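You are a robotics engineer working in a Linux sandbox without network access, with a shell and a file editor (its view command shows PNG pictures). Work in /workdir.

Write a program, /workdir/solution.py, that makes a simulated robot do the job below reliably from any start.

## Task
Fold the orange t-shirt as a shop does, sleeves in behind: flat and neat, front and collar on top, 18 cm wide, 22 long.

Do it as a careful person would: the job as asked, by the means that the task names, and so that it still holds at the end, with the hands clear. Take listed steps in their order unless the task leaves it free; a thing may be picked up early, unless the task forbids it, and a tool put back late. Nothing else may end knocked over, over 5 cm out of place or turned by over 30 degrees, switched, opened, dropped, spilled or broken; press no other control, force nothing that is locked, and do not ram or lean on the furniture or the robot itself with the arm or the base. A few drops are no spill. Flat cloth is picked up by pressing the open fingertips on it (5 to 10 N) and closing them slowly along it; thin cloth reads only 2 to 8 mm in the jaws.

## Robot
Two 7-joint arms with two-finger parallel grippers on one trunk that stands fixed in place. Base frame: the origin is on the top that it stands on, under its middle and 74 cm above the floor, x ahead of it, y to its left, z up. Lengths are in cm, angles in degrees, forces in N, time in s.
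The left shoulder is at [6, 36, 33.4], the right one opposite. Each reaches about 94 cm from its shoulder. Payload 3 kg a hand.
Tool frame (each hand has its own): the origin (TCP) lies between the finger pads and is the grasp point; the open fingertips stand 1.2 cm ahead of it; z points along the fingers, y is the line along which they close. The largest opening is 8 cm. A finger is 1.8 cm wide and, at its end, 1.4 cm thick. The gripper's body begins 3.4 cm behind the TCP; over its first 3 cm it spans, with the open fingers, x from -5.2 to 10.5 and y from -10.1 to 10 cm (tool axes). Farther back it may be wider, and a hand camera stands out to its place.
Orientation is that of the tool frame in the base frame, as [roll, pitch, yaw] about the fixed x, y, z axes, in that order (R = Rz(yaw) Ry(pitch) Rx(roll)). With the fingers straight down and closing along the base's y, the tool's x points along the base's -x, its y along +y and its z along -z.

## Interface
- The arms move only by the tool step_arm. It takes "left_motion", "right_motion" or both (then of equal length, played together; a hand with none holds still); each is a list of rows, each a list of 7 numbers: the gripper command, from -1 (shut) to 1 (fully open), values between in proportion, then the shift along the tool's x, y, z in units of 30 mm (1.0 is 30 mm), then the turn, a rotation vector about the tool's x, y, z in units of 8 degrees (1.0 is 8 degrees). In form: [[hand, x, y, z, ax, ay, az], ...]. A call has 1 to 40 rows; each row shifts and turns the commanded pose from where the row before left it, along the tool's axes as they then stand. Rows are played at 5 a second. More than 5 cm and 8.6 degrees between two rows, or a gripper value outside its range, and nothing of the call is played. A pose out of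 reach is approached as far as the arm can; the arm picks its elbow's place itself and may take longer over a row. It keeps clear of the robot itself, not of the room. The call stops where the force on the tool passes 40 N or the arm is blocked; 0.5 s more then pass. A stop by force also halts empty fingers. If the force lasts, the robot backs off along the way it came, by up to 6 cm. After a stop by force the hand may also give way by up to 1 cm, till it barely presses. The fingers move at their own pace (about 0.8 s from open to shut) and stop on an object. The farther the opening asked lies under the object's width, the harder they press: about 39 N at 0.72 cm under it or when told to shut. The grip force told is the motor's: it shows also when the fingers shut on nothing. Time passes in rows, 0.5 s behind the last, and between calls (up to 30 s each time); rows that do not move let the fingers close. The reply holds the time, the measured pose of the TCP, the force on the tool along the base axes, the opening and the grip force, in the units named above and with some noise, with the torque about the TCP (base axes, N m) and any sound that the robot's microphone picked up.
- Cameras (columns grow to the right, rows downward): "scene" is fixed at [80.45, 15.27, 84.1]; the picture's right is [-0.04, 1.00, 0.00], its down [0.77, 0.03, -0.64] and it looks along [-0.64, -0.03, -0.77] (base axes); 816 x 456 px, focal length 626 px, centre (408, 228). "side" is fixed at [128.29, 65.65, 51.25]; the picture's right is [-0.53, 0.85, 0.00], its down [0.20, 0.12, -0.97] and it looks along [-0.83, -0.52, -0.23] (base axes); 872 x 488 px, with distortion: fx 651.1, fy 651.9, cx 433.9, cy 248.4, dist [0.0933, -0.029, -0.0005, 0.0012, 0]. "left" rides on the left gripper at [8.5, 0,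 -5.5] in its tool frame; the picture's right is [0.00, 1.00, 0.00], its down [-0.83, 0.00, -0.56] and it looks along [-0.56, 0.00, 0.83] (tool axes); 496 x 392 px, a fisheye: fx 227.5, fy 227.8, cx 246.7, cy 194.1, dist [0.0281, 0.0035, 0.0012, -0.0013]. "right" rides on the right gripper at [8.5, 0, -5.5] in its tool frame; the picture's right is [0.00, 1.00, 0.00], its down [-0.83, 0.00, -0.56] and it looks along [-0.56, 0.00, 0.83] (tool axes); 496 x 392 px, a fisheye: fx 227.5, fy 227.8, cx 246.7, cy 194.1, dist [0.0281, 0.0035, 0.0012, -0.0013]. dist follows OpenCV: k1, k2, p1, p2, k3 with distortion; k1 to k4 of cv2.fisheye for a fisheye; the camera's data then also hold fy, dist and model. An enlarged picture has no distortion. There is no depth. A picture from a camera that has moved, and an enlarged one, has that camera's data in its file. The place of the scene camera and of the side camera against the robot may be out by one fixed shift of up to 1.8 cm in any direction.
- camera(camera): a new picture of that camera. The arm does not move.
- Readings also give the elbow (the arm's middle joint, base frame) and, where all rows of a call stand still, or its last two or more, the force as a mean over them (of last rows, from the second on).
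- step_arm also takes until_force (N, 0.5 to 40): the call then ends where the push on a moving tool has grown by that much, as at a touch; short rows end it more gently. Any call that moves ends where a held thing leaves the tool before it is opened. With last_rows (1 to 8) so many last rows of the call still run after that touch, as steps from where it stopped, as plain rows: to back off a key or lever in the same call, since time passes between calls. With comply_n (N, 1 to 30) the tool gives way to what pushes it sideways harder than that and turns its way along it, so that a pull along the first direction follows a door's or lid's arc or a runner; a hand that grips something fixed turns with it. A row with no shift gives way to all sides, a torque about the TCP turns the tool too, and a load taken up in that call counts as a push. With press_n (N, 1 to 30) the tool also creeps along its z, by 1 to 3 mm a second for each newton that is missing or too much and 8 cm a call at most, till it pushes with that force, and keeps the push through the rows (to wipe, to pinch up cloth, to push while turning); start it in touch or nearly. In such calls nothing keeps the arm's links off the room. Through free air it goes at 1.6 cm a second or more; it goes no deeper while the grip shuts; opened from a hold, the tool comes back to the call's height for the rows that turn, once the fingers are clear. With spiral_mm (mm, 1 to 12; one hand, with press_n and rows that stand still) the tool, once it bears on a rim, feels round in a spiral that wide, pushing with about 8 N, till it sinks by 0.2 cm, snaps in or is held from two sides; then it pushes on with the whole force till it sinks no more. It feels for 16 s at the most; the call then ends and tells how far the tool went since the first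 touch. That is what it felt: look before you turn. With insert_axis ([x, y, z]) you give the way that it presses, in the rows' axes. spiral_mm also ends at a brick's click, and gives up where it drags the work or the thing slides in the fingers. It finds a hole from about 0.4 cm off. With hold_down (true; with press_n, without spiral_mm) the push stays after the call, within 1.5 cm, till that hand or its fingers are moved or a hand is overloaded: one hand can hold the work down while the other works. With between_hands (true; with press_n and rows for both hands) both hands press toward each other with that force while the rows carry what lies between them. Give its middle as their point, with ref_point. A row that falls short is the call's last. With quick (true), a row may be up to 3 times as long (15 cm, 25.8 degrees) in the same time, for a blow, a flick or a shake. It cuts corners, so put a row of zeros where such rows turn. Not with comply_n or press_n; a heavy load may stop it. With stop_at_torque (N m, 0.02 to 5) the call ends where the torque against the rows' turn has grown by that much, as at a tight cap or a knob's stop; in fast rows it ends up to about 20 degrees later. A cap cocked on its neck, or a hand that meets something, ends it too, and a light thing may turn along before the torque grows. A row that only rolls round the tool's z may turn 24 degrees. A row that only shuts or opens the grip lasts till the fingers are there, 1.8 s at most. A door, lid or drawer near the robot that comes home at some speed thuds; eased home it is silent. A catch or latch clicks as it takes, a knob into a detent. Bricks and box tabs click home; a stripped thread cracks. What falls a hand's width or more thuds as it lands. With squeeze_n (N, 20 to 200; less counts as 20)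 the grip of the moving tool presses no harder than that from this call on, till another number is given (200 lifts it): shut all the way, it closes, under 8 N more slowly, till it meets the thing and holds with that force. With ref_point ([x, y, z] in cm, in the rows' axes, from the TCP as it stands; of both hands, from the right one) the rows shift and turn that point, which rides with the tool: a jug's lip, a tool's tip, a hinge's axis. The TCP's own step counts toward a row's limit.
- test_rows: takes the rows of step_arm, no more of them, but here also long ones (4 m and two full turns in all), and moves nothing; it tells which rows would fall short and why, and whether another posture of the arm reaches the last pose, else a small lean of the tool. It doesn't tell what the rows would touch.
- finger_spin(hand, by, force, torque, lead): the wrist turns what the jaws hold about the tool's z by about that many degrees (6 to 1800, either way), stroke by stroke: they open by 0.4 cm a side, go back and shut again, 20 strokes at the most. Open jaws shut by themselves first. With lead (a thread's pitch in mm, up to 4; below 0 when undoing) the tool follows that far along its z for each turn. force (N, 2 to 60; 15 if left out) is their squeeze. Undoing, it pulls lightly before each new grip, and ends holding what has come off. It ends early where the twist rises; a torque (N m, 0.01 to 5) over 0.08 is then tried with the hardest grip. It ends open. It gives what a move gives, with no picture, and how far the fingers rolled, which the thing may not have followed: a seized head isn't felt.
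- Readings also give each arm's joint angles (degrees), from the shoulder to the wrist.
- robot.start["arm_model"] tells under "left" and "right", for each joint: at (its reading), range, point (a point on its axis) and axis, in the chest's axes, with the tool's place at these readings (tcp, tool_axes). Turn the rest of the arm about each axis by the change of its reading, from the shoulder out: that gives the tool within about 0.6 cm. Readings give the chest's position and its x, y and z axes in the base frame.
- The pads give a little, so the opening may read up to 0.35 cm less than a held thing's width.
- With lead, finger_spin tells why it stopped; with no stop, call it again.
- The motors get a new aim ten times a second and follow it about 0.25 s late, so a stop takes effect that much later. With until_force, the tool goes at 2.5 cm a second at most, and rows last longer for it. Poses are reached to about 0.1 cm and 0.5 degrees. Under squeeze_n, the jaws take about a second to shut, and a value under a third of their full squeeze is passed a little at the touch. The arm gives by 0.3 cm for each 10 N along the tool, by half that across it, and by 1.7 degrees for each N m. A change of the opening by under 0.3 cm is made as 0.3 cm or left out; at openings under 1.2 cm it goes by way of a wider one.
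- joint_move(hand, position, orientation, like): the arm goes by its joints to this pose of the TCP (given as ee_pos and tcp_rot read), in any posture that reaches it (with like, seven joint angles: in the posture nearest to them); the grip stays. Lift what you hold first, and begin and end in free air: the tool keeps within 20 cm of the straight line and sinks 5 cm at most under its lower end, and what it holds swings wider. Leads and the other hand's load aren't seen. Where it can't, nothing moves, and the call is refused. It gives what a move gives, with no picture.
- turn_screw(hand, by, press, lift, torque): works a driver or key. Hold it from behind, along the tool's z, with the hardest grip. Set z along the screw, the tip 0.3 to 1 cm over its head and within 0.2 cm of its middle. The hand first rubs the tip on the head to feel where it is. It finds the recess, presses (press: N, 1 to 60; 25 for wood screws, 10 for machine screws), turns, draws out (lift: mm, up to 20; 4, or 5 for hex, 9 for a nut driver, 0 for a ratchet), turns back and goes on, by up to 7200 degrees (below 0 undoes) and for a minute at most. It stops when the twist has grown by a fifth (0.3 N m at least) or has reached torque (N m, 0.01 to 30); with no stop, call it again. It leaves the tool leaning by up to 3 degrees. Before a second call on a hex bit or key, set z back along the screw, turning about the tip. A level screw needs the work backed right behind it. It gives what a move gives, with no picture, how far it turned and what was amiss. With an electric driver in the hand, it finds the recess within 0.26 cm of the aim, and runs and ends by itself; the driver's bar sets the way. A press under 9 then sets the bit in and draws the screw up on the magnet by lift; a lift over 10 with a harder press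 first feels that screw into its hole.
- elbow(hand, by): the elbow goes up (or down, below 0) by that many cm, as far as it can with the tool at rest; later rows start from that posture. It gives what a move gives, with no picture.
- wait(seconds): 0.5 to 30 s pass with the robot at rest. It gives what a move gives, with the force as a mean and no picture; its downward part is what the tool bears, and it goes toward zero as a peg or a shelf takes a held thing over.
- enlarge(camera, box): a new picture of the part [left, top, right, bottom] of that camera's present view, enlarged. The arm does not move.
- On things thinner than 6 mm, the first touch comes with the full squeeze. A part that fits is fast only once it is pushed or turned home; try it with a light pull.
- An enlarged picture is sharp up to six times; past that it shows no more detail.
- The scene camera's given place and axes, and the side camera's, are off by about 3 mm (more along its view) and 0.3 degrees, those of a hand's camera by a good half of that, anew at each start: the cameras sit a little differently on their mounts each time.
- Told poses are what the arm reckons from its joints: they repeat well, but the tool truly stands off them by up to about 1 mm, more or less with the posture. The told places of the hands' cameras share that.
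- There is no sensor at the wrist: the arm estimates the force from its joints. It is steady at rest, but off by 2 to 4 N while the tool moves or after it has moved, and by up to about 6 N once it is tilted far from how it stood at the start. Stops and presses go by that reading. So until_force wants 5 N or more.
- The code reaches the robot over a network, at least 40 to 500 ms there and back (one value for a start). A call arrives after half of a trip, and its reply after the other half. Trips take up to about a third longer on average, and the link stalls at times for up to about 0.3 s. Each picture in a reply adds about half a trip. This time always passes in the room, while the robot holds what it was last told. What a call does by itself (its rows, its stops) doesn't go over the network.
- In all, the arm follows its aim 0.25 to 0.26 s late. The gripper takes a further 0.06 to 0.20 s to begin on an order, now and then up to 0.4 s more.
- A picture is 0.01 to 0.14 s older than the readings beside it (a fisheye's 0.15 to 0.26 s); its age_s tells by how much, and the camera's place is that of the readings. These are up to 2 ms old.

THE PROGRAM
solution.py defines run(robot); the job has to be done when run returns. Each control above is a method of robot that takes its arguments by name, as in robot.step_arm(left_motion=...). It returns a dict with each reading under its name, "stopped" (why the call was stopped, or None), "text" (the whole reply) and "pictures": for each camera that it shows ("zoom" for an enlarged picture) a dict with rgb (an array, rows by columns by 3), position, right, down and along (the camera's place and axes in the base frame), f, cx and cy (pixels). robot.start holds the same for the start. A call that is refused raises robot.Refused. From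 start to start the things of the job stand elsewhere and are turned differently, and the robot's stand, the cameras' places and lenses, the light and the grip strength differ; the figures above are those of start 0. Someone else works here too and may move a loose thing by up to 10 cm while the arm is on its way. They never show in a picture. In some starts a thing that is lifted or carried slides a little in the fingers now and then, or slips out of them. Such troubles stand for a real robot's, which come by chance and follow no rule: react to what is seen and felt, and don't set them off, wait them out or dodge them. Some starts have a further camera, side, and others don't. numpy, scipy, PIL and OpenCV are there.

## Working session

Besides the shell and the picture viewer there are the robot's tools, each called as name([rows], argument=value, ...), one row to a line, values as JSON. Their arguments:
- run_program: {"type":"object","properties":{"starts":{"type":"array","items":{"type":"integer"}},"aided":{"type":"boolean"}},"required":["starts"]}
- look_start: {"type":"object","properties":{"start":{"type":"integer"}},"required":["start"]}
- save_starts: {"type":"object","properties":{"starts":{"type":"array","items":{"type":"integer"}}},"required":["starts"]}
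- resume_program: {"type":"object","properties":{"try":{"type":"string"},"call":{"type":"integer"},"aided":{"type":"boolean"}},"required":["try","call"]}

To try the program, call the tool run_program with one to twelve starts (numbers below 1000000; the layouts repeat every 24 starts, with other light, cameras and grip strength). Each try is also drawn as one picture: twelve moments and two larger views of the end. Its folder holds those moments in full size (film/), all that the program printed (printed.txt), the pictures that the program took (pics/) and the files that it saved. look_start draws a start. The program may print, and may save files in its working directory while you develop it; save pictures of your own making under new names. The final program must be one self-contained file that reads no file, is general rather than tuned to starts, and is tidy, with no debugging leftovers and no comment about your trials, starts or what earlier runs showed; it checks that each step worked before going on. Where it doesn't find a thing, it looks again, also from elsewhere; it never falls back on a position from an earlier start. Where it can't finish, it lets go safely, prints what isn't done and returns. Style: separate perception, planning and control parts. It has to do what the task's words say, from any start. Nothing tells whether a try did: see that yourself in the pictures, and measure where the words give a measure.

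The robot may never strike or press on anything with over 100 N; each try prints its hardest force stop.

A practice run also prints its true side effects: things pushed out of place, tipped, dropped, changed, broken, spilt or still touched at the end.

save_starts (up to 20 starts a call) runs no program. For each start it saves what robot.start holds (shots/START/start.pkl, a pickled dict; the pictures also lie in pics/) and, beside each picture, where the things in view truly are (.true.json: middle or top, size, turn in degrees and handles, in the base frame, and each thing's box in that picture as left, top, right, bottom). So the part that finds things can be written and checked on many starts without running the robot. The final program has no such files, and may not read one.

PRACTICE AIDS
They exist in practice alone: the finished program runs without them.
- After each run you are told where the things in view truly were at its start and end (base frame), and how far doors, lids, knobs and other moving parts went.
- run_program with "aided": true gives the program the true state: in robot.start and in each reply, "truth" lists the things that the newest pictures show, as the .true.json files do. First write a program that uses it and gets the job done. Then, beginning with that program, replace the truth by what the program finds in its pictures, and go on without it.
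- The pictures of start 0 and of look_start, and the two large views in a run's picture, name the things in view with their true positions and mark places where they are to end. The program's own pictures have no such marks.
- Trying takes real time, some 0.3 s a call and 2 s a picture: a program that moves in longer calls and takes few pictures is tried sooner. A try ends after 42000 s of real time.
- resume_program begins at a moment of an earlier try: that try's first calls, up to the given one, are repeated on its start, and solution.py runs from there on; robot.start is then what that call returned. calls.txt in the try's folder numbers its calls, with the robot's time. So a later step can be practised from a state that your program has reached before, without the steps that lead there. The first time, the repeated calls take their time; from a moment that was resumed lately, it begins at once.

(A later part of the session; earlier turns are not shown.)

```bash
cd /workdir && cat src/a_base.py src/b_view.py src/c_scene.py src/d_shirt.py
```

```text
"""Fold a crumpled t-shirt the way a shop does, with two arms."""
import contextlib
import itertools
from dataclasses import dataclass, replace
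from functools import partial

import cv2
import numpy as np
from scipy import ndimage
from scipy.spatial.transform import Rotation as Rot

SIDES = ("left", "right")
SIGN = {"left": 1.0, "right": -1.0}
OTHER = {"left": "right", "right": "left"}
UP = np.array([0.0, 0.0, 1.0])


class Trouble(Exception):
    """A step could not be planned, or did not go as planned."""


class Lost(Trouble):
    """The fingers did not get the cloth, or did not keep it."""


class GiveUp(Exception):
    """The job cannot be finished."""


def norm(v):
    return np.linalg.norm(v, axis=-1)


def unit(v):
    v = np.asarray(v, float)
    return v / (norm(v)[..., None] + 1e-12)


def at(xy, z):
    return np.array([xy[0], xy[1], z], float)


def bearing(v):
    return float(np.degrees(np.arctan2(v[1], v[0])))


def toward(degrees):
    a = np.radians(degrees)
    return np.stack([np.cos(a), np.sin(a)], -1)


def left_of(v):
    v = np.asarray(v, float)
    return np.stack([-v[..., 1], v[..., 0]], -1)


def wrap(degrees, period=360.0):
    return (degrees + period / 2) % period - period / 2


def turn(rotvec):
    v = np.asarray(rotvec, float)
    return Rot.from_rotvec(v.reshape(-1, 3)).as_matrix().reshape(*v.shape, 3)


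def turn_between(start, end):
    """Rotation vectors, in base axes, that take the orientations `start` to `end`."""
    m = end @ np.swapaxes(start, -1, -2)
    return Rot.from_matrix(m.reshape(-1, 3, 3)).as_rotvec().reshape(m.shape[:-1])


class View:
    """A picture with its camera: maps between pixels and the base frame. An enlarged one is part of a `whole`."""

    def __init__(self, pic, whole=None):
        self.whole = whole or self
        self.rgb = np.ascontiguousarray(pic["rgb"], dtype=np.uint8)
        self.pos = np.array(pic["position"], float)
        self.axes = np.array([pic["right"], pic["down"], pic["along"]], float)
        self.focal = np.array([pic["f"], pic.get("fy") or pic["f"]], float)
        self.centre = np.array([pic["cx"], pic["cy"]], float)
        self.model = pic.get("model")
        self.dist = np.array(pic["dist"], float) if self.model else None

    def project(self, pts):
        """Pixels of base-frame points, and which of them fall inside the picture."""
        c = (np.asarray(pts, float) - self.pos) @ self.axes.T
        if self.model == "fisheye":
            r = np.hypot(c[..., 0], c[..., 1]) + 1e-9
            t = np.arctan2(r, c[..., 2])
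            xy = c[..., :2] * (t * np.polyval([*self.dist[::-1], 1], t * t) / r)[..., None]
            ok = t < 1.12
        else:
            xy = c[..., :2] / np.maximum(c[..., 2:], 1e-3)
            r2 = (xy ** 2).sum(-1)
            ok = (c[..., 2] > 0) & (r2 < (1.0 if self.model else 25.0))
            if self.model:
                xy = xy * (1 + self.dist[0] * r2 + self.dist[1] * r2 * r2)[..., None]
        px = xy * self.focal + self.centre
        h, w = self.rgb.shape[:2]
        ok = ok & (px[..., 0] >= 0) & (px[..., 0] <= w - 1) & (px[..., 1] >= 0) & (px[..., 1] <= h - 1)
        return px, ok

    def behind_gripper(self, pts):
        """Which points the open fingers or the palm hide from their hand's camera."""
        x, y = np.moveaxis((self.whole.project(pts)[0] - self.whole.centre) / self.whole.focal, -1, 0)
        return (y > 0.55) | ((y > 0.22) & (np.abs(x) > 0.3))

    def box(self, xy, margin):
        """The part of the picture that shows these points of the table, with a margin round them."""
        around = (xy[:, None] + margin * toward(np.arange(0, 360, 45))).reshape(-1, 2)
        px, size = self.project(np.column_stack([around, np.zeros(len(around))]))[0], self.rgb.shape[1::-1]
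        return np.clip([px.min(0), px.max(0)], 0, size).astype(int).ravel().tolist()

    def rays(self, px):
        """Unit directions, in the base frame, of the rays through these pixels."""
        xy = (np.asarray(px, float) - self.centre) / self.focal
        rd = np.hypot(xy[..., 0], xy[..., 1]) + 1e-9
        t = rd
        if self.model == "fisheye":
            for _ in range(6):
                t = rd / np.polyval([*self.dist[::-1], 1], t * t)
        else:
            for _ in range(6 if self.model else 0):
                t = rd / (1 + self.dist[0] * t ** 2 + self.dist[1] * t ** 4)
            t = np.arctan(t)
        c = np.concatenate([xy * (np.sin(t) / rd)[..., None], np.cos(t)[..., None]], -1)
        return c @ self.axes

    def on_level(self, px, z=0.0):
        d = self.rays(px)
        return self.pos + d * ((z - self.pos[2]) / d[..., 2])[..., None]

    def sample(self, pts, image=None):
        px, ok = self.project(pts)
        px = np.clip(px, -9999, 9999).astype(np.float32)
        out = cv2.remap(self.rgb if image is None else image, px[..., 0], px[..., 1], cv2.INTER_LINEAR)
        return out, ok




CELL = 0.25
CORNER = np.array([-8.0, -48.0])
GRID = np.stack(np.meshgrid(np.arange(-8, 66, CELL), np.arange(-48, 48, CELL), indexing="ij"), -1)
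CLOTH_LEVEL = 0.5
FARTHEST = 60.0


def lookup(image, xy):
    """Values of a table map at points of the table."""
    cells = (np.asarray(xy, float) - CORNER) / CELL
    values = ndimage.map_coordinates(image, cells.reshape(-1, 2).T, output=float, order=1, mode="nearest")
    return values.reshape(cells.shape[:-1])


def morph(mask, operation, radius):
    disc = cv2.getStructuringElement(cv2.MORPH_ELLIPSE, (2 * round(radius / CELL) + 1,) * 2)
    return cv2.morphologyEx(mask.astype(np.uint8), operation, disc) > 0


def local_mean(values, where, radius):
    total, weight = (cv2.GaussianBlur(np.float32(m), (0, 0), radius / CELL) for m in (values * where, where))
    return total / (weight + 1e-3)


def largest_blob(mask):
    labels, count = ndimage.label(mask)
    return labels == 1 + np.argmax(np.bincount(labels.ravel())[1:]) if count else mask


def depth_map(mask):
    """Distance to the mask's outline, positive inside."""
    inside, outside = ndimage.distance_transform_edt(mask), ndimage.distance_transform_edt(~mask)
    return CELL * np.where(mask, inside - 0.5, 0.5 - outside)


def trace(mask):
    """Points round the mask's outline, one cell apart."""
    contours, _ = cv2.findContours(mask.astype(np.uint8), cv2.RETR_EXTERNAL, cv2.CHAIN_APPROX_NONE)
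    ring = smoothed(contours[0][:, 0, ::-1] * CELL + CORNER, 0.2)
    ring = np.vstack([ring, ring[:1]])
    walked = np.r_[0, np.cumsum(norm(np.diff(ring, axis=0)))]
    return np.column_stack([np.interp(np.arange(0, walked[-1], CELL), walked, c) for c in ring.T])


def smoothed(values, length, order=0):
    """Values along an outline, averaged over about that length."""
    return ndimage.gaussian_filter1d(np.asarray(values, float), length / CELL, axis=0, order=order, mode="wrap")


def stitch_contrast(view, outline, normals):
    """How dark a line runs beside each point of the outline, where hem, cuffs and collar have their stitches."""
    across = np.arange(-2.5, 4.5, 0.07)
    points = smoothed(outline, 0.75)[:, None] + across[:, None] * normals[:, None]
    points = np.dstack([points, np.full(points.shape[:2], CLOTH_LEVEL)])
    rgb, inside = view.sample(points, cv2.GaussianBlur(view.rgb.astype(np.float32), (0, 0), view.focal[0] / 900))
    seen = inside.all(1) & ~view.behind_gripper(points).any(1)
    if not seen.any():
        return np.zeros(len(outline))
    warmth = smoothed(np.log((rgb[..., 0] + 4) / (rgb[..., 2] + 4)), 0.25)
    split = (np.median(warmth[seen][:, across < -1]) + np.median(warmth[seen][:, across > 1])) / 2
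    border = smoothed(np.argmin(np.cumsum((warmth[:, across < 1.7] > split) - 0.5, 1), 1), 0.25)
    rows, columns = np.mgrid[:len(outline), 11:31]
    light = ndimage.map_coordinates(np.log(rgb[..., :2].sum(-1) + 8), [rows, border[:, None] + columns], order=1)
    light = smoothed(ndimage.gaussian_filter1d(light, 0.7), 0.4)
    dips = ndimage.maximum_filter1d(np.minimum(light[:, :-8], light[:, 8:]) - light[:, 4:-4], 3)
    return smoothed(np.clip(dips[:, 1:-1], -0.01, 0.07), 0.75).max(1) * seen


class TableMap:
    """One hand camera's picture laid out on the table, with how much each cell is coloured like the cloth."""

    def __init__(self, view, level=CLOTH_LEVEL):
        ground = np.dstack([GRID, np.full(GRID.shape[:2], level)])
        rgb, inside = view.sample(ground, cv2.GaussianBlur(view.rgb.astype(np.float32), (0, 0), 0.6))
        self.seen = inside & ~view.behind_gripper(ground)
        self.light = np.log(rgb + 4)
        warmth = self.light[..., 0] - self.light[..., 2]
        table, cloth = self._levels(warmth[self.seen & (np.abs(GRID - [25, 0]) < [16, 28]).all(-1)])
        self.warmth = (warmth - table) / max(cloth - table, 0.4)

    @staticmethod
    def _levels(warmth):
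        """Typical warmth of the table and of the cloth."""
        low, high = np.percentile(warmth, [25, 97])
        for _ in range(6):
            split = (low + high) / 2
            low, high = np.median(warmth[warmth <= split]), np.median(warmth[warmth >= split])
        return low, high

    def edge(self):
        """How far ahead the table ends: there the hue changes all along a line."""
        bare = self.seen & (np.abs(GRID[..., 1]) < 36) & (self.warmth < 0.5)
        hue = self.light - self.light.mean(-1, keepdims=True)
        change, both = norm(hue[8:] - hue[:-8]), bare[8:] & bare[:-8]
        changed = (both & (change > 0.12)).sum(1) > 0.6 * both.sum(1) + 10
        x = GRID[4:-4, 0, 0]
        found = x[changed & (x > 30) & (x < FARTHEST)]
        return found[found < found[0] + 2.1].mean() if len(found) else FARTHEST

    def cloth(self, edge):
        """Masks of the whole shirt and of the white print on its front."""
        on_table = self.seen & (GRID[..., 0] < edge - 0.5)
        bare = on_table & (self.warmth > -0.6) & ~morph(self.warmth > 0.55, cv2.MORPH_DILATE, 1.5)
        warmth = self.warmth - np.minimum(local_mean(self.warmth, bare, 5.0), 0.05)
        orange = largest_blob(morph(self.seen & (warmth > 0.5), cv2.MORPH_OPEN, 0.5))
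        bright = self.light[..., 1] > local_mean(self.light[..., 1], orange, 2.0) + 0.25
        labels, _ = ndimage.label(on_table & bright & (warmth < -0.1))
        near, white = morph(orange, cv2.MORPH_DILATE, 1.25), np.zeros_like(orange)
        for blob in (labels == i for i in np.unique(labels[near]) if i):
            rim = blob & ~ndimage.binary_erosion(blob)
            white |= blob & (near[rim].mean() > 0.5)
        patch = morph(orange | white, cv2.MORPH_CLOSE, 0.75) & morph(white, cv2.MORPH_DILATE, 2.0)
        return ndimage.binary_fill_holes(orange | patch), white


@dataclass
class Star:
    """The print on the shirt's front: its middle, the bearing of one of its five points, and how true its shape is."""
    middle: np.ndarray
    point: float
    trueness: float


def find_star(masks):
    """The star, from the views that show most of it; None if too little of it shows."""
    masks = np.array([largest_blob(mask) for mask in masks])
    cells = [GRID[mask] for mask in masks if mask.sum() > max(0.85 * masks.sum((1, 2)).max(), 15 / CELL ** 2)]
    if not cells:
        return None
    spokes = np.concatenate([(c - c.mean(0)) @ [1, 1j] for c in cells]) + 1e-9
    moment = (spokes ** 5 / np.abs(spokes) ** 2).sum() / (np.abs(spokes) ** 3).sum()
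    return Star(np.mean([c.mean(0) for c in cells], 0), np.degrees(np.angle(moment)) / 5, abs(moment))


class Scene:
    """The shirt on the table, mapped from pictures taken from above."""

    def __init__(self, views, level=CLOTH_LEVEL, edge=FARTHEST):
        self.maps = [TableMap(view, level) for view in views]
        self.edge = edge if edge < FARTHEST else min(m.edge() for m in self.maps)
        masks, prints = np.swapaxes([m.cloth(self.edge) for m in self.maps], 0, 1)
        seen = np.array([m.seen for m in self.maps])
        self.mask = largest_blob(morph((masks | ~seen).all(0) & masks.any(0), cv2.MORPH_OPEN, 0.5))
        self.print = prints.any(0) & self.mask
        self.star = find_star(prints & self.mask)
        self.face_up = self.print.sum() * CELL ** 2 > 10
        self.area = self.mask.sum() * CELL ** 2
        if self.area < 120:
            raise Trouble("the shirt is not in view")
        self.centre = GRID[self.mask].mean(0)
        self.depth = depth_map(self.mask)
        self.outline = trace(self.mask)
        normals = unit(left_of(smoothed(self.outline, 0.75, order=1)))
        self.normals = normals * np.sign(lookup(self.depth, self.outline + normals).mean())
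        self.stitched = np.zeros(len(self.outline))

    def quarters(self):
        """The outline in four parts, each worth an enlarged picture."""
        halves = np.array_split(self.outline[np.argsort(self.outline[:, 1])], 2)
        return [part for half in halves for part in np.array_split(half[np.argsort(half[:, 0])], 2)]

    def read_stitches(self, views):
        """Note, from 0 to 1, where the outline is a stitched edge of the shirt rather than a fold."""
        contrast = np.max([stitch_contrast(view, self.outline, self.normals) for view in views], 0)
        self.stitched = np.clip((contrast - 0.014) / 0.022, 0, 1)

    def between(self, first, second):
        """Indices of the outline along the shorter way from one index to another."""
        steps = int(wrap(second - first, len(self.outline)))
        return (first + np.sign(steps) * np.arange(abs(steps) + 1)) % len(self.outline)

    def stitched_beside(self, index, near, far):
        """How much of the outline is stitched before and after an index, between two distances from it."""
        steps = np.arange(near / CELL, far / CELL).astype(int)
        return self.stitched.take([index - steps, index + steps], mode="wrap").mean(1)

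    def agrees(self, view, point):
        """Whether a newer picture shows the cloth round that point where it was."""
        now, distance = TableMap(view), norm(GRID - point)
        warmth = now.light[..., 0] - now.light[..., 2]
        around = now.seen & (distance < 11) & self.shows(GRID) & ~morph(self.print, cv2.MORPH_DILATE, 1.5)
        sight = [lookup(self.depth, GRID + (view.pos[:2] - GRID) * z / view.pos[2]) for z in range(8)]
        cloth, table = around & (self.depth > 1.0), around & (np.max(sight, 0) < -2.0)
        bare = now.seen & (distance < 25) & self.shows(GRID) & (np.max(sight, 0) < -2.0)
        if not (cloth.any() and bare.any()):
            return True
        high, low = np.percentile(warmth[cloth], 60), np.percentile(warmth[table if table.sum() > 300 else bare], 40)
        changed = (distance < 6) & np.where(warmth > (high + low) / 2, table, cloth)
        return high - low > 0.25 and changed.sum() * CELL ** 2 < 8

    def shows(self, points):
        """Which points lie on the table, where cloth would be seen."""
        return points[..., 0] < self.edge - 0.5

    def bluntness(self, points, radius=4.0):
        """What part of a ring round each point is covered by cloth."""
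        ring = np.asarray(points)[..., None, :] + radius * toward(np.arange(0, 360, 6))
        return np.clip(lookup(self.depth, ring) + 0.5, 0, 1).mean(-1)

    def tips(self):
        """Indices at which the outline juts out, sharpest first."""
        bluntness, found = (self.bluntness(self.outline) + self.bluntness(self.outline, 2.0)) / 2, []
        for i in np.argsort(bluntness):
            if bluntness[i] < 0.45 and (norm(self.outline[found] - self.outline[i]) > 4.5).all():
                found.append(i)
        return found


HALF_SHIRT = np.array([[0, 0], [15.5, 0], [15.8, 26], [19.8, 26], [24, 34.3], [13, 40.5], [4.5, 44.3], [0, 43.6]])
SHIRT = np.vstack([HALF_SHIRT, HALF_SHIRT[::-1] * [-1, 1]])
RIM = np.concatenate([np.linspace(a, b, int(norm(b - a)) + 1)[:-1] for a, b in zip(SHIRT, SHIRT[1:])])
HEM_WIDTH, FULL_LENGTH, STAR_HEIGHT = 31.0, 44.3, 29.5
WIDTH, LENGTH = 18.0, 22.0
LIKE_HEM = {"any": 10.6, "bent": -0.83, "skew": -0.75, "blunt": -19.0, "backed": 0.29, "apart": -18.6,
            "stitched between": 4.9, "stitched at tips": -1.8, "from print": 0.2, "from far end": -0.16}
LIKE_CUFFS = {"any": -1.2, "undercut": 1.6, "backed": 0.32, "overtopped": -0.22, "apart": -14.9, "opposed": 3.3,
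              "stitched between": -2.8, "from print": -0.08}


@dataclass
class Shirt:
    """A shirt that lies spread out: the middle of its hem and the way to its collar.

    Its own coordinates are u, across it and away from the robot, and v, from the hem to the collar.
    """
    hem: np.ndarray
    up: np.ndarray

    @property
    def across(self):
        return left_of(self.up) * np.sign(left_of(self.up)[0] + 1e-9)

    def place(self, uv):
        return self.hem + np.asarray(uv, float) @ np.array([self.across, self.up])

    def local(self, xy):
        return (xy - self.hem) @ np.array([self.across, self.up]).T

    def misfit(self, scene):
        """Mean distance between its outline and the scene's. The sleeves count less, and the hem may be turned up."""
        (u, v), points = np.abs(RIM).T, self.place(RIM)
        weights = np.select([v < 5, u > 16], [0.0, 0.4 * scene.shows(points)], 1.0)
        off = np.minimum(np.abs(lookup(scene.depth, points)), 6)
        outside = [-cv2.pointPolygonTest(np.float32(SHIRT), tuple(p), True) for p in self.local(scene.outline[::4])]
        return np.average(off, weights=weights) + np.maximum(outside, 0).mean()

    def gaps(self, scene):
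        """How far the cloth falls short of the outline: at the hem, the outer side, and the top between the creases."""
        (u, v), points = RIM.T, self.place(RIM)
        short = np.maximum(-lookup(scene.depth, points), 0) * scene.shows(points)
        parts = (v < 0.5) & (np.abs(u) < 12), (v > 7) & (v < 22) & (u > 0), (v > 38) & (np.abs(u) < 11)
        return np.array([short[part].max() for part in parts])


def find_shirt(scene):
    """The pose in which a spread-out shirt has its print on the star and its outline nearest to the scene's."""
    ways, heights = toward(scene.star.point + np.arange(0, 360, 72)), STAR_HEIGHT + np.arange(-1, 1.1, 0.5)
    poses = [Shirt(scene.star.middle - height * up, up) for up in ways for height in heights]
    return min(poses, key=lambda shirt: shirt.misfit(scene))


@dataclass
class Bounds:
    """The smallest rectangle round a folded shirt, what part of it is cloth, and how far off its axis the star lies."""
    up: np.ndarray
    width: float
    length: float
    filled: float
    off_centre: float

    def __str__(self):
        return f"{self.width:.1f} cm wide and {self.length:.1f} cm long"


def find_bounds(scene, up):
    ways = toward(bearing(up) + np.arange(-30, 30.1, 0.5))
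    sizes = np.stack([np.ptp(scene.outline @ axes.T, axis=0) + CELL for axes in (left_of(ways), ways)], 1)
    best = np.argmin(sizes.prod(1))
    aside = (scene.outline - scene.star.middle) @ left_of(ways[best]) if scene.star else np.array([np.inf])
    return Bounds(ways[best], *sizes[best], scene.area / sizes[best].prod(), abs(aside.max() + aside.min()) / 2)


def inward_of(scene, corners):
    normal = left_of(unit(corners[1] - corners[0]))
    return normal * np.sign(normal @ (scene.centre - corners[0]) + 1e-9)


def pair_features(scene, ends, up):
    """What the outline looks like at and between two tips. `up` is the way in which the collar is thought to lie."""
    corners, between = scene.outline[ends], scene.between(*ends)
    inward, rays = inward_of(scene, corners), unit(corners - scene.centre)
    flanks = lookup(scene.depth, corners[:, None] + np.outer([3, 6, 9], inward))
    from_print = norm(corners - GRID[scene.print].mean(0)) - 22 if scene.print.sum() > 40 else 0
    return {"bent": np.abs(lookup(scene.depth, np.linspace(*corners, 15)[1:-1])).mean(),
            "skew": np.abs(flanks).mean(),
            "undercut": np.maximum(-flanks, 0).mean(),
            "blunt": scene.bluntness(corners, 8.0).max(),
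            "backed": lookup(scene.depth, corners.mean(0) + 5 * inward),
            "overtopped": ((corners[0] - scene.outline) @ inward).max(),
            "apart": len(between) / len(scene.outline),
            "opposed": -rays[0] @ rays[1],
            "stitched between": scene.stitched[between].mean(),
            "stitched at tips": sum(scene.stitched_beside(end, 1, 7).max() for end in ends),
            "from print": np.clip(from_print, -8, 8).sum(),
            "from far end": min((corners @ up).max() - (scene.outline @ up).min(), 15) if any(up) else 10,
            "span": norm(corners[0] - corners[1]),
            "any": 1.0}


def odds(weights, features):
    """Logarithm of the odds that a pair of tips is what the weights describe."""
    return sum(weight * features[name] for name, weight in weights.items())
```

```bash
cd /workdir && cat src/e_arm.py src/f_motion.py src/g_strokes.py
```

```text
class Arm:
    """Kinematics and bulk of one arm. All methods work on many postures at once."""

    HAND = np.array([[0, -7.8, -5.5, 3.0], [0, 7.8, -5.5, 3.0], [0, -7.8, -9.5, 3.5], [0, 7.8, -9, 3.3],
                     [0, -3.2, -7.2, 3.9], [0, 3.2, -7.2, 3.9], [-3.6, 0, -6.3, 2.9], [9.1, 0, -7, 2.6],
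                     [5.5, 0, -8.7, 1.8], [-4.0, 4.3, -13.5, 3.9], [0, 0, -14, 4.8], [0, 0, -20, 4.8], [0, 0, -26, 5.0]])
    RADII = np.r_[HAND[:, 3], 6.0, 5.5, 5.5, 6.5, 6.5, 10.0, 8.0]

    def __init__(self, side, model, chest):
        self.sign = SIGN[side]
        self.start = np.radians(model["at"])
        self.points = np.array(model["point"]) + chest
        self.axes = unit(model["axis"])
        self.skew = [np.cross(np.eye(3), a) for a in self.axes]
        self.tcp = np.array(model["tcp"]) + chest
        self.tool = Rot.from_matrix(np.array(model["tool_axes"]).T).as_matrix()
        self.base = self.points[0, :2]

    def forward(self, q):
        """TCP, tool orientation, and a point and the direction of each joint axis."""
        rot, shift, points, axes = np.tile(np.eye(3), (len(q), 1, 1)), 0.0, [], []
        for axis, skew, point, angle in zip(self.axes, self.skew, self.points, (q - self.start).T[..., None, None]):
            points.append(rot @ point + shift)
            axes.append(rot @ axis)
            rot = rot @ (np.eye(3) + np.sin(angle) * skew + (1 - np.cos(angle)) * (skew @ skew))
            shift = points[-1] - rot @ point
        return rot @ self.tcp + shift, rot @ self.tool, np.stack(points, 1), np.stack(axes, 1)

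    def follow(self, q, pos, rot):
        """One step of least joint motion toward the poses, which is how the arm picks its posture."""
        tcp, tool, points, axes = self.forward(q)
        jac = np.concatenate([np.cross(axes, tcp[:, None] - points) / 100, axes], -1)
        twist = np.cross(tool, rot, axis=1).sum(-1) / 2
        error = np.concatenate([(pos - tcp) / 100, twist], -1)[..., None]
        step = (jac @ np.linalg.solve(np.swapaxes(jac, 1, 2) @ jac + 2e-5 * np.eye(6), error))[..., 0]
        return q + step / np.maximum(norm(step) / 0.7, 1)[:, None]

    def spheres(self, q):
        """TCP and the centres of the spheres that cover hand, forearm and upper arm."""
        tcp, tool, points, axes = self.forward(q)
        hand = tcp[:, None] + (self.HAND[:, :3] * [1, self.sign, 1]) @ np.swapaxes(tool, 1, 2)
        shoulder, elbow, wrist, aside = points[:, 1], points[:, 3], points[:, 5], -self.sign * axes[:, 5]
        back = axes[:, 4] * np.sign(((elbow - wrist) * axes[:, 4]).sum(-1, keepdims=True))
        links = [wrist, wrist + 7.5 * aside, wrist + 7 * aside + 10 * back, wrist + 3 * aside + 19 * back,
                 wrist + 29 * back, elbow, (shoulder + points[:, 2]) / 2]
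        return tcp, np.concatenate([hand, np.stack(links, 1)], 1)




TIP_AHEAD = 1.2
FINGERS_DOWN = np.diag([-1.0, 1.0, -1.0])


@dataclass
class Key:
    """A place that the fingertips pass, with the wished heading and lean of the hand there.

    `lean` points from the tips to the wrist, in degrees. `slack` tells how far place, heading and lean
    may cheaply differ from the wish. A `level` key keeps both fingertips at one height, a `tied` key
    keeps the orientation of the key before it, and `back` draws the hand back along its fingers.
    The search begins at the lean `guess`, where there is one.
    """
    tip: np.ndarray
    heading: float = 0.0
    lean: tuple = (0.0, 0.0)
    slack: tuple = (0.0, 25.0, 20.0)
    level: bool = False
    tied: bool = False
    back: float = 0.0
    guess: tuple = (np.nan, np.nan)


def orientation(angles):
    """Tool orientations for rows of heading and lean, in degrees."""
    heading, x, y = np.moveaxis(np.radians(angles), -1, 0)
    return turn(np.stack([-y, x, 0 * x], -1)) @ turn(heading[..., None] * UP) @ FINGERS_DOWN


def angles_of(rot, near):
    """Heading and lean of a tool orientation, with the heading taken next to `near`."""
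    wrist = -rot[:, 2]
    lean = unit(wrist[:2]) * np.arccos(np.clip(wrist[2], -1, 1))
    upright = turn([lean[1], -lean[0], 0]) @ rot
    return np.r_[near + wrap(bearing(-upright[:, 0]) - near), np.degrees(lean)]


def tool_pose(state):
    """TCP and orientation for states made of the fingertips' place, heading and lean."""
    rot = orientation(state[..., 3:])
    return state[..., :3] - TIP_AHEAD * rot[..., 2], rot


@dataclass
class Motion:
    """The states of both hands at the keys, with the plan's cost and its worst breach of a margin."""
    states: dict
    cost: float
    breach: float

    @property
    def safe(self):
        return self.breach < 1.0


class MotionPlanner:
    """Bends the hands' orientations along given keys till both arms keep clear of everything."""

    FIXED = np.array([[0, 0, 3, 5.4], [5, 0, 11, 3.8], [-1, 0, 11, 4.0]]
                     + [[2.6 - 0.26 * z, 0, z, 3.0] for z in range(18, 75, 7)]
                     + [[6, 36 * s, z, r] for s in (1, -1) for z, r in ((3, 10.0), (12, 11.0), (21, 11.0), (32, 15.0))])
    WALLS = (-25.0, 63.5)
    MARGIN = 2.0
    JOINT_MARGIN = np.radians(8.0)
    EASY = np.radians([[-150, 150], [-66, 95], [-150, 150], [38, 173], [-140, 140], [7, 172], [-204, 114]])

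    def __init__(self, arms):
        self.arms = arms

    def plan(self, joints, states, keys, rounds=12):
        """Gauss-Newton descent on the deviations from the wishes, from the given joints and hand states."""
        wish = np.array([[np.r_[k.tip, k.heading, k.lean] for k in keys[s]] for s in SIDES])
        slack = np.array([[np.repeat(k.slack, (3, 1, 2)) * (not k.tied) for k in keys[s]] for s in SIDES])
        free = np.flatnonzero(slack)
        start = np.array([states[s] for s in SIDES])
        spans = np.abs(np.diff(self._states(wish[None], start, keys)[0], axis=1))
        steps = np.ceil((spans / [7, 7, 7, 22, 15, 15]).max((0, 2)) + 1e-6).astype(int)
        x, best = self._first_guess(wish, keys).ravel()[free] / slack.ravel()[free], None
        for stride in np.linspace(1.0, 0.4, rounds):
            off = np.zeros((len(free) + 1, slack.size))
            off[:, free] = x + np.vstack([np.zeros(len(free)), 0.01 * np.eye(len(free))])
            deviation = off.reshape(-1, *slack.shape) * slack
            path = self._states(wish + deviation, start, keys)
            breach = self._breaches(joints, path, steps)
            swing = np.diff(path[..., 3:], axis=2) - np.diff(self._states(wish[None], start, keys)[..., 3:], axis=2)
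            terms = np.hstack([off[:, free], swing.reshape(len(off), -1) / 25, 3 * breach])
            cost = (terms[0] ** 2).sum()
            if best and cost > best.cost:
                x = best_x + 0.35 * (x - best_x)
                continue
            best, best_x = Motion(dict(zip(SIDES, path[0, :, 1:])), cost, breach[0].max()), x
            jac = (terms[1:] - terms[0]) / 0.01
            step = -np.linalg.solve(jac @ jac.T + 0.5 * np.eye(len(x)), jac @ terms[0])
            if np.abs(step).max(initial=0) < 0.05:
                break
            x = x + step * min(1.0, stride / np.abs(step).max())
        return best

    def _first_guess(self, wish, keys):
        """Near its own base a hand has to lean away from it, and far from it toward it."""
        away = wish[..., :2] - np.array([self.arms[s].base for s in SIDES])[:, None]
        lacking = 2.0 * (36 - norm(away)) - (wish[..., 4:] * unit(away)).sum(-1)
        guess = np.zeros_like(wish)
        outward = np.clip(lacking, 0, 50) * np.clip(1.4 - wish[..., 2] / 55, 0, 1)
        inward = np.clip(2.5 * (np.hypot(norm(away), wish[..., 2] - 10) - 72), 0, 40)
        given = np.array([[k.guess for k in keys[s]] for s in SIDES]) - wish[..., 4:]
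        guess[..., 4:] = np.where(np.isnan(given), unit(away) * (outward - inward)[..., None], given)
        return guess

    @staticmethod
    def _states(values, start, keys):
        path = np.concatenate([np.broadcast_to(start[:, None], (len(values), 2, 1, 6)), values], 2)
        for hand, side in zip(np.moveaxis(path, 0, 2), SIDES):
            for before, state, key in zip(hand, hand[1:], keys[side]):
                if key.tied:
                    state[:, 3:] = before[:, 3:]
                if key.level:
                    along = toward(state[:, 3])
                    state[:, 4:] = along * (along * state[:, 4:]).sum(-1, keepdims=True)
                if key.back:
                    state[:, :3] -= key.back * orientation(state[:, 3:])[..., 2]
        return path

    def _breaches(self, joints, path, steps):
        """How much of each margin the arms use up on their way: 0 is none, 1 is all."""
        dense = np.concatenate([np.linspace(path[:, :, i], path[:, :, i + 1], n + 1)[1:] for i, n in enumerate(steps)])
        found, balls = zip(*(self.sweep(s, joints[s], hand) for s, hand in zip(SIDES, np.moveaxis(dense, 2, 0))))
        found = np.dstack([*found, self.mutual(*balls)])
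        return np.moveaxis(found, 0, 1)[:, found.any(1) | (np.arange(found.shape[2]) == 0)]

    def sweep(self, side, joints, paths):
        """Breaches and sphere centres of one arm along many paths of hand states, by step and path."""
        arm, q, postures = self.arms[side], np.tile(joints, (paths.shape[1], 1)), []
        places, rots = tool_pose(paths)
        for pos, rot in zip(places, rots):
            q = arm.follow(arm.follow(q, pos, rot), pos, rot)
            postures.append(q)
        q = np.concatenate(postures)
        tcp, centres = arm.spheres(q)
        outer, radii = centres[:, :-2], Arm.RADII
        gaps = [self._gaps(outer, self.FIXED[:, :3], self.FIXED[:, 3]) - radii[:-2],
                np.minimum(centres[..., 0] - self.WALLS[0], self.WALLS[1] - centres[..., 0]) - radii,
                outer[..., 2] - radii[:-2] + 0.5]
        found = np.hstack([1 - np.hstack(gaps) / self.MARGIN, norm(tcp - places.reshape(-1, 3))[:, None] - 0.3,
                           (np.abs(np.sin(q[:, 1:2]) * np.sin(q[:, 2:3])) - 0.3) / 0.4,
                           1 - np.minimum(q - self.EASY[:, 0], self.EASY[:, 1] - q) / self.JOINT_MARGIN])
        return np.maximum(found, 0).reshape(*paths.shape[:2], -1), centres.reshape(*paths.shape[:2], -1, 3)

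    def mutual(self, left, right):
        """Breaches of the margin between the two arms, from their sphere centres."""
        return np.maximum(1 - (self._gaps(left, right, Arm.RADII) - Arm.RADII - 0.8) / self.MARGIN, 0)

    @staticmethod
    def _gaps(points, centres, radii):
        """Distance from each point to the nearest of the spheres."""
        square = ((points ** 2).sum(-1)[..., None] + (centres ** 2).sum(-1)[..., None, :]
                  - 2 * points @ np.swapaxes(centres, -1, -2))
        return (np.sqrt(np.abs(square)) - radii).min(-1)


HOLD = np.array([33.0, 0.0, 46.0])
INSET = 0.9
AROUND = np.mgrid[-6:6.1:CELL, -6:6.1:CELL].reshape(2, -1).T
WIDE_OPEN = 8.0
SECOND_CHOICE = 50.0


@dataclass
class Pinch:
    """Where to pinch up the cloth, along which line the fingers close, and how much cloth they take between them."""
    closing: np.ndarray
    bite: float
    thickness: float = 0.0
    lean: tuple = (0.0, 0.0)
    point: np.ndarray = None
    opening: float = 0.0
    cost: float = 0.0

    def gathers(self, direction):
        """How much cloth the closing fingers draw in from that direction."""
        return self.bite / 2 * abs(self.closing @ direction)


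@dataclass
class Via:
    """Where the pinches are carried, one row each, how the hands lean there, and how far they may twist the cloth."""
    tips: np.ndarray
    lean: tuple = (0.0, 0.0)
    twist: float = 25.0


def pinches_on(scene, tip, like, turns, offsets=AROUND, inset=INSET):
    """Pinches as near to `tip` as both fingers stand on cloth: `like`, turned by each angle at its cost."""
    near = tip + offsets
    for angle, cost in turns.items():
        closing = toward(bearing(like.closing) + angle)
        fingers = near[:, None] + np.outer([-0.5, 0, 0.5], closing) * like.bite
        points = near[(np.minimum(lookup(scene.depth, fingers), scene.edge - fingers[..., 0]) >= inset).all(1)]
        if len(points):
            point = points[np.argmin(norm(points - tip))]
            yield replace(like, point=point, closing=closing, opening=like.bite, cost=cost + norm(point - tip) ** 2 / 2)


def pinches_astride(scene, tip, like):
    """Pinches in which the fingers stand on the table on either side of a corner, and so take all its layers."""
    ring = toward(np.arange(0, 360, 6))
    bisector = bearing(np.clip(lookup(scene.depth, tip + 2.8 * ring) + 0.5, 0, 1) @ ring)
    ahead, aside = np.mgrid[-1.5:5:0.1, -4.5:4.51:0.1]
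    for angle in (0, 17, -17, 32, -32):
        inward = toward(bisector + angle)
        cloth = lookup(scene.depth, tip + ahead[..., None] * inward + aside[..., None] * left_of(inward)) > 0
        depths, widths = ahead[:, 0] - ahead[cloth].min(), 0.1 * cloth.sum(1)
        row = np.argmax((depths > 1.0) & (widths > like.bite) | (depths > 0.7 * like.bite))
        taken = aside[cloth & (ahead < ahead[row, 0] + 0.7)]
        if len(taken) and np.ptp(taken) + 0.6 < WIDE_OPEN and widths[row] > 1:
            point = tip + ahead[row, 0] * inward + (taken.min() + taken.max()) / 2 * left_of(inward)
            opening = min(np.ptp(taken) + 1.4, WIDE_OPEN)
            cost = angle ** 2 / 70 + 3 * max(opening - like.bite - 2.2, 0) ** 2
            if point[0] + abs(inward[1]) * opening / 2 < scene.edge - 0.5:
                yield Pinch(left_of(inward), widths[row], 0.0, like.lean, point, opening, cost)


def spot_at(scene, tip, like, turns, misses):
    """The ways to pinch the cloth at a tip. After a miss the fingers take more cloth, and in the other way."""
    like = replace(like, bite=like.bite + 0.5 * min(misses, 3))
    kinds = [pinches_astride(scene, tip, like), pinches_on(scene, tip, like, turns)]
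    first, second = kinds[::-1] if misses % 2 else kinds
    return [*first, *(replace(pinch, cost=pinch.cost + SECOND_CHOICE) for pinch in second)]


def pair(middle, twist, width):
    """Left and right hand's tips for a pair that is turned by `twist` from lying along y."""
    half = at(toward(90 + twist), 0) * width / 2
    return np.array([middle + half, middle - half])


def span(pinches):
    """Length of the cloth that is left between two pinches once they are shut."""
    line = pinches[0].point - pinches[1].point
    return norm(line) - 0.5 * sum(p.gathers(unit(line)) for p in pinches)


def hoist(pinches, middle, twist):
    """Lift the cloth by the left and the right pinch till it hangs at `middle` with that twist."""
    left, right = (p.point for p in pinches)
    start, first_twist = (left + right) / 2, wrap(bearing(left - right) - 90)
    halfway = np.maximum((start + middle[:2]) / 2, [30, -99])
    stages = (at(start, 6), first_twist), (at(halfway, 28), (first_twist + twist) / 2), (middle, twist)
    return [Via(pair(*stage, span(pinches))) for stage in stages]


def lay(start, end, twist, width, hang, last_lean=10.0):
    """Lower the hanging cloth while drawing it from start to end, so that it comes to lie behind the hands."""
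    way, room = unit(end - start), norm(end - start)
    stages = ((0, hang + 3, 0), (0.04, hang, 0), (0.21, 0.84 * hang, 0), (0.56, 0.5 * hang, 5),
              (0.9, 4.5, last_lean / 2), (1, 1.4, last_lean))
    return [Via(pair(at(start + min(part * max(room, 1.05 * hang), room) * way, z), twist, width), lean * way)
            for part, z, lean in stages]


def sweep(pinches, end, way, stages, stretch):
    """Lift the cloth and take it through stages, each a distance along `way` from `end`, a height and a lean."""
    points, leans = np.array([p.point for p in pinches]), np.array([p.lean for p in pinches])
    line = points[0] - points[1]
    twist = bearing(way) + 180 * (left_of(way) @ line < 0)
    return [Via(np.column_stack([points, [4.0, 4.0]]), leans, 15.0)] + [
        Via(pair(at(end + ahead * way, z), twist, norm(line) + stretch), leans + lean * way, 15.0) for ahead, z, lean in stages]


def last_way(route):
    return unit((route[-1].tips - route[-4].tips).mean(0)[:2])
```

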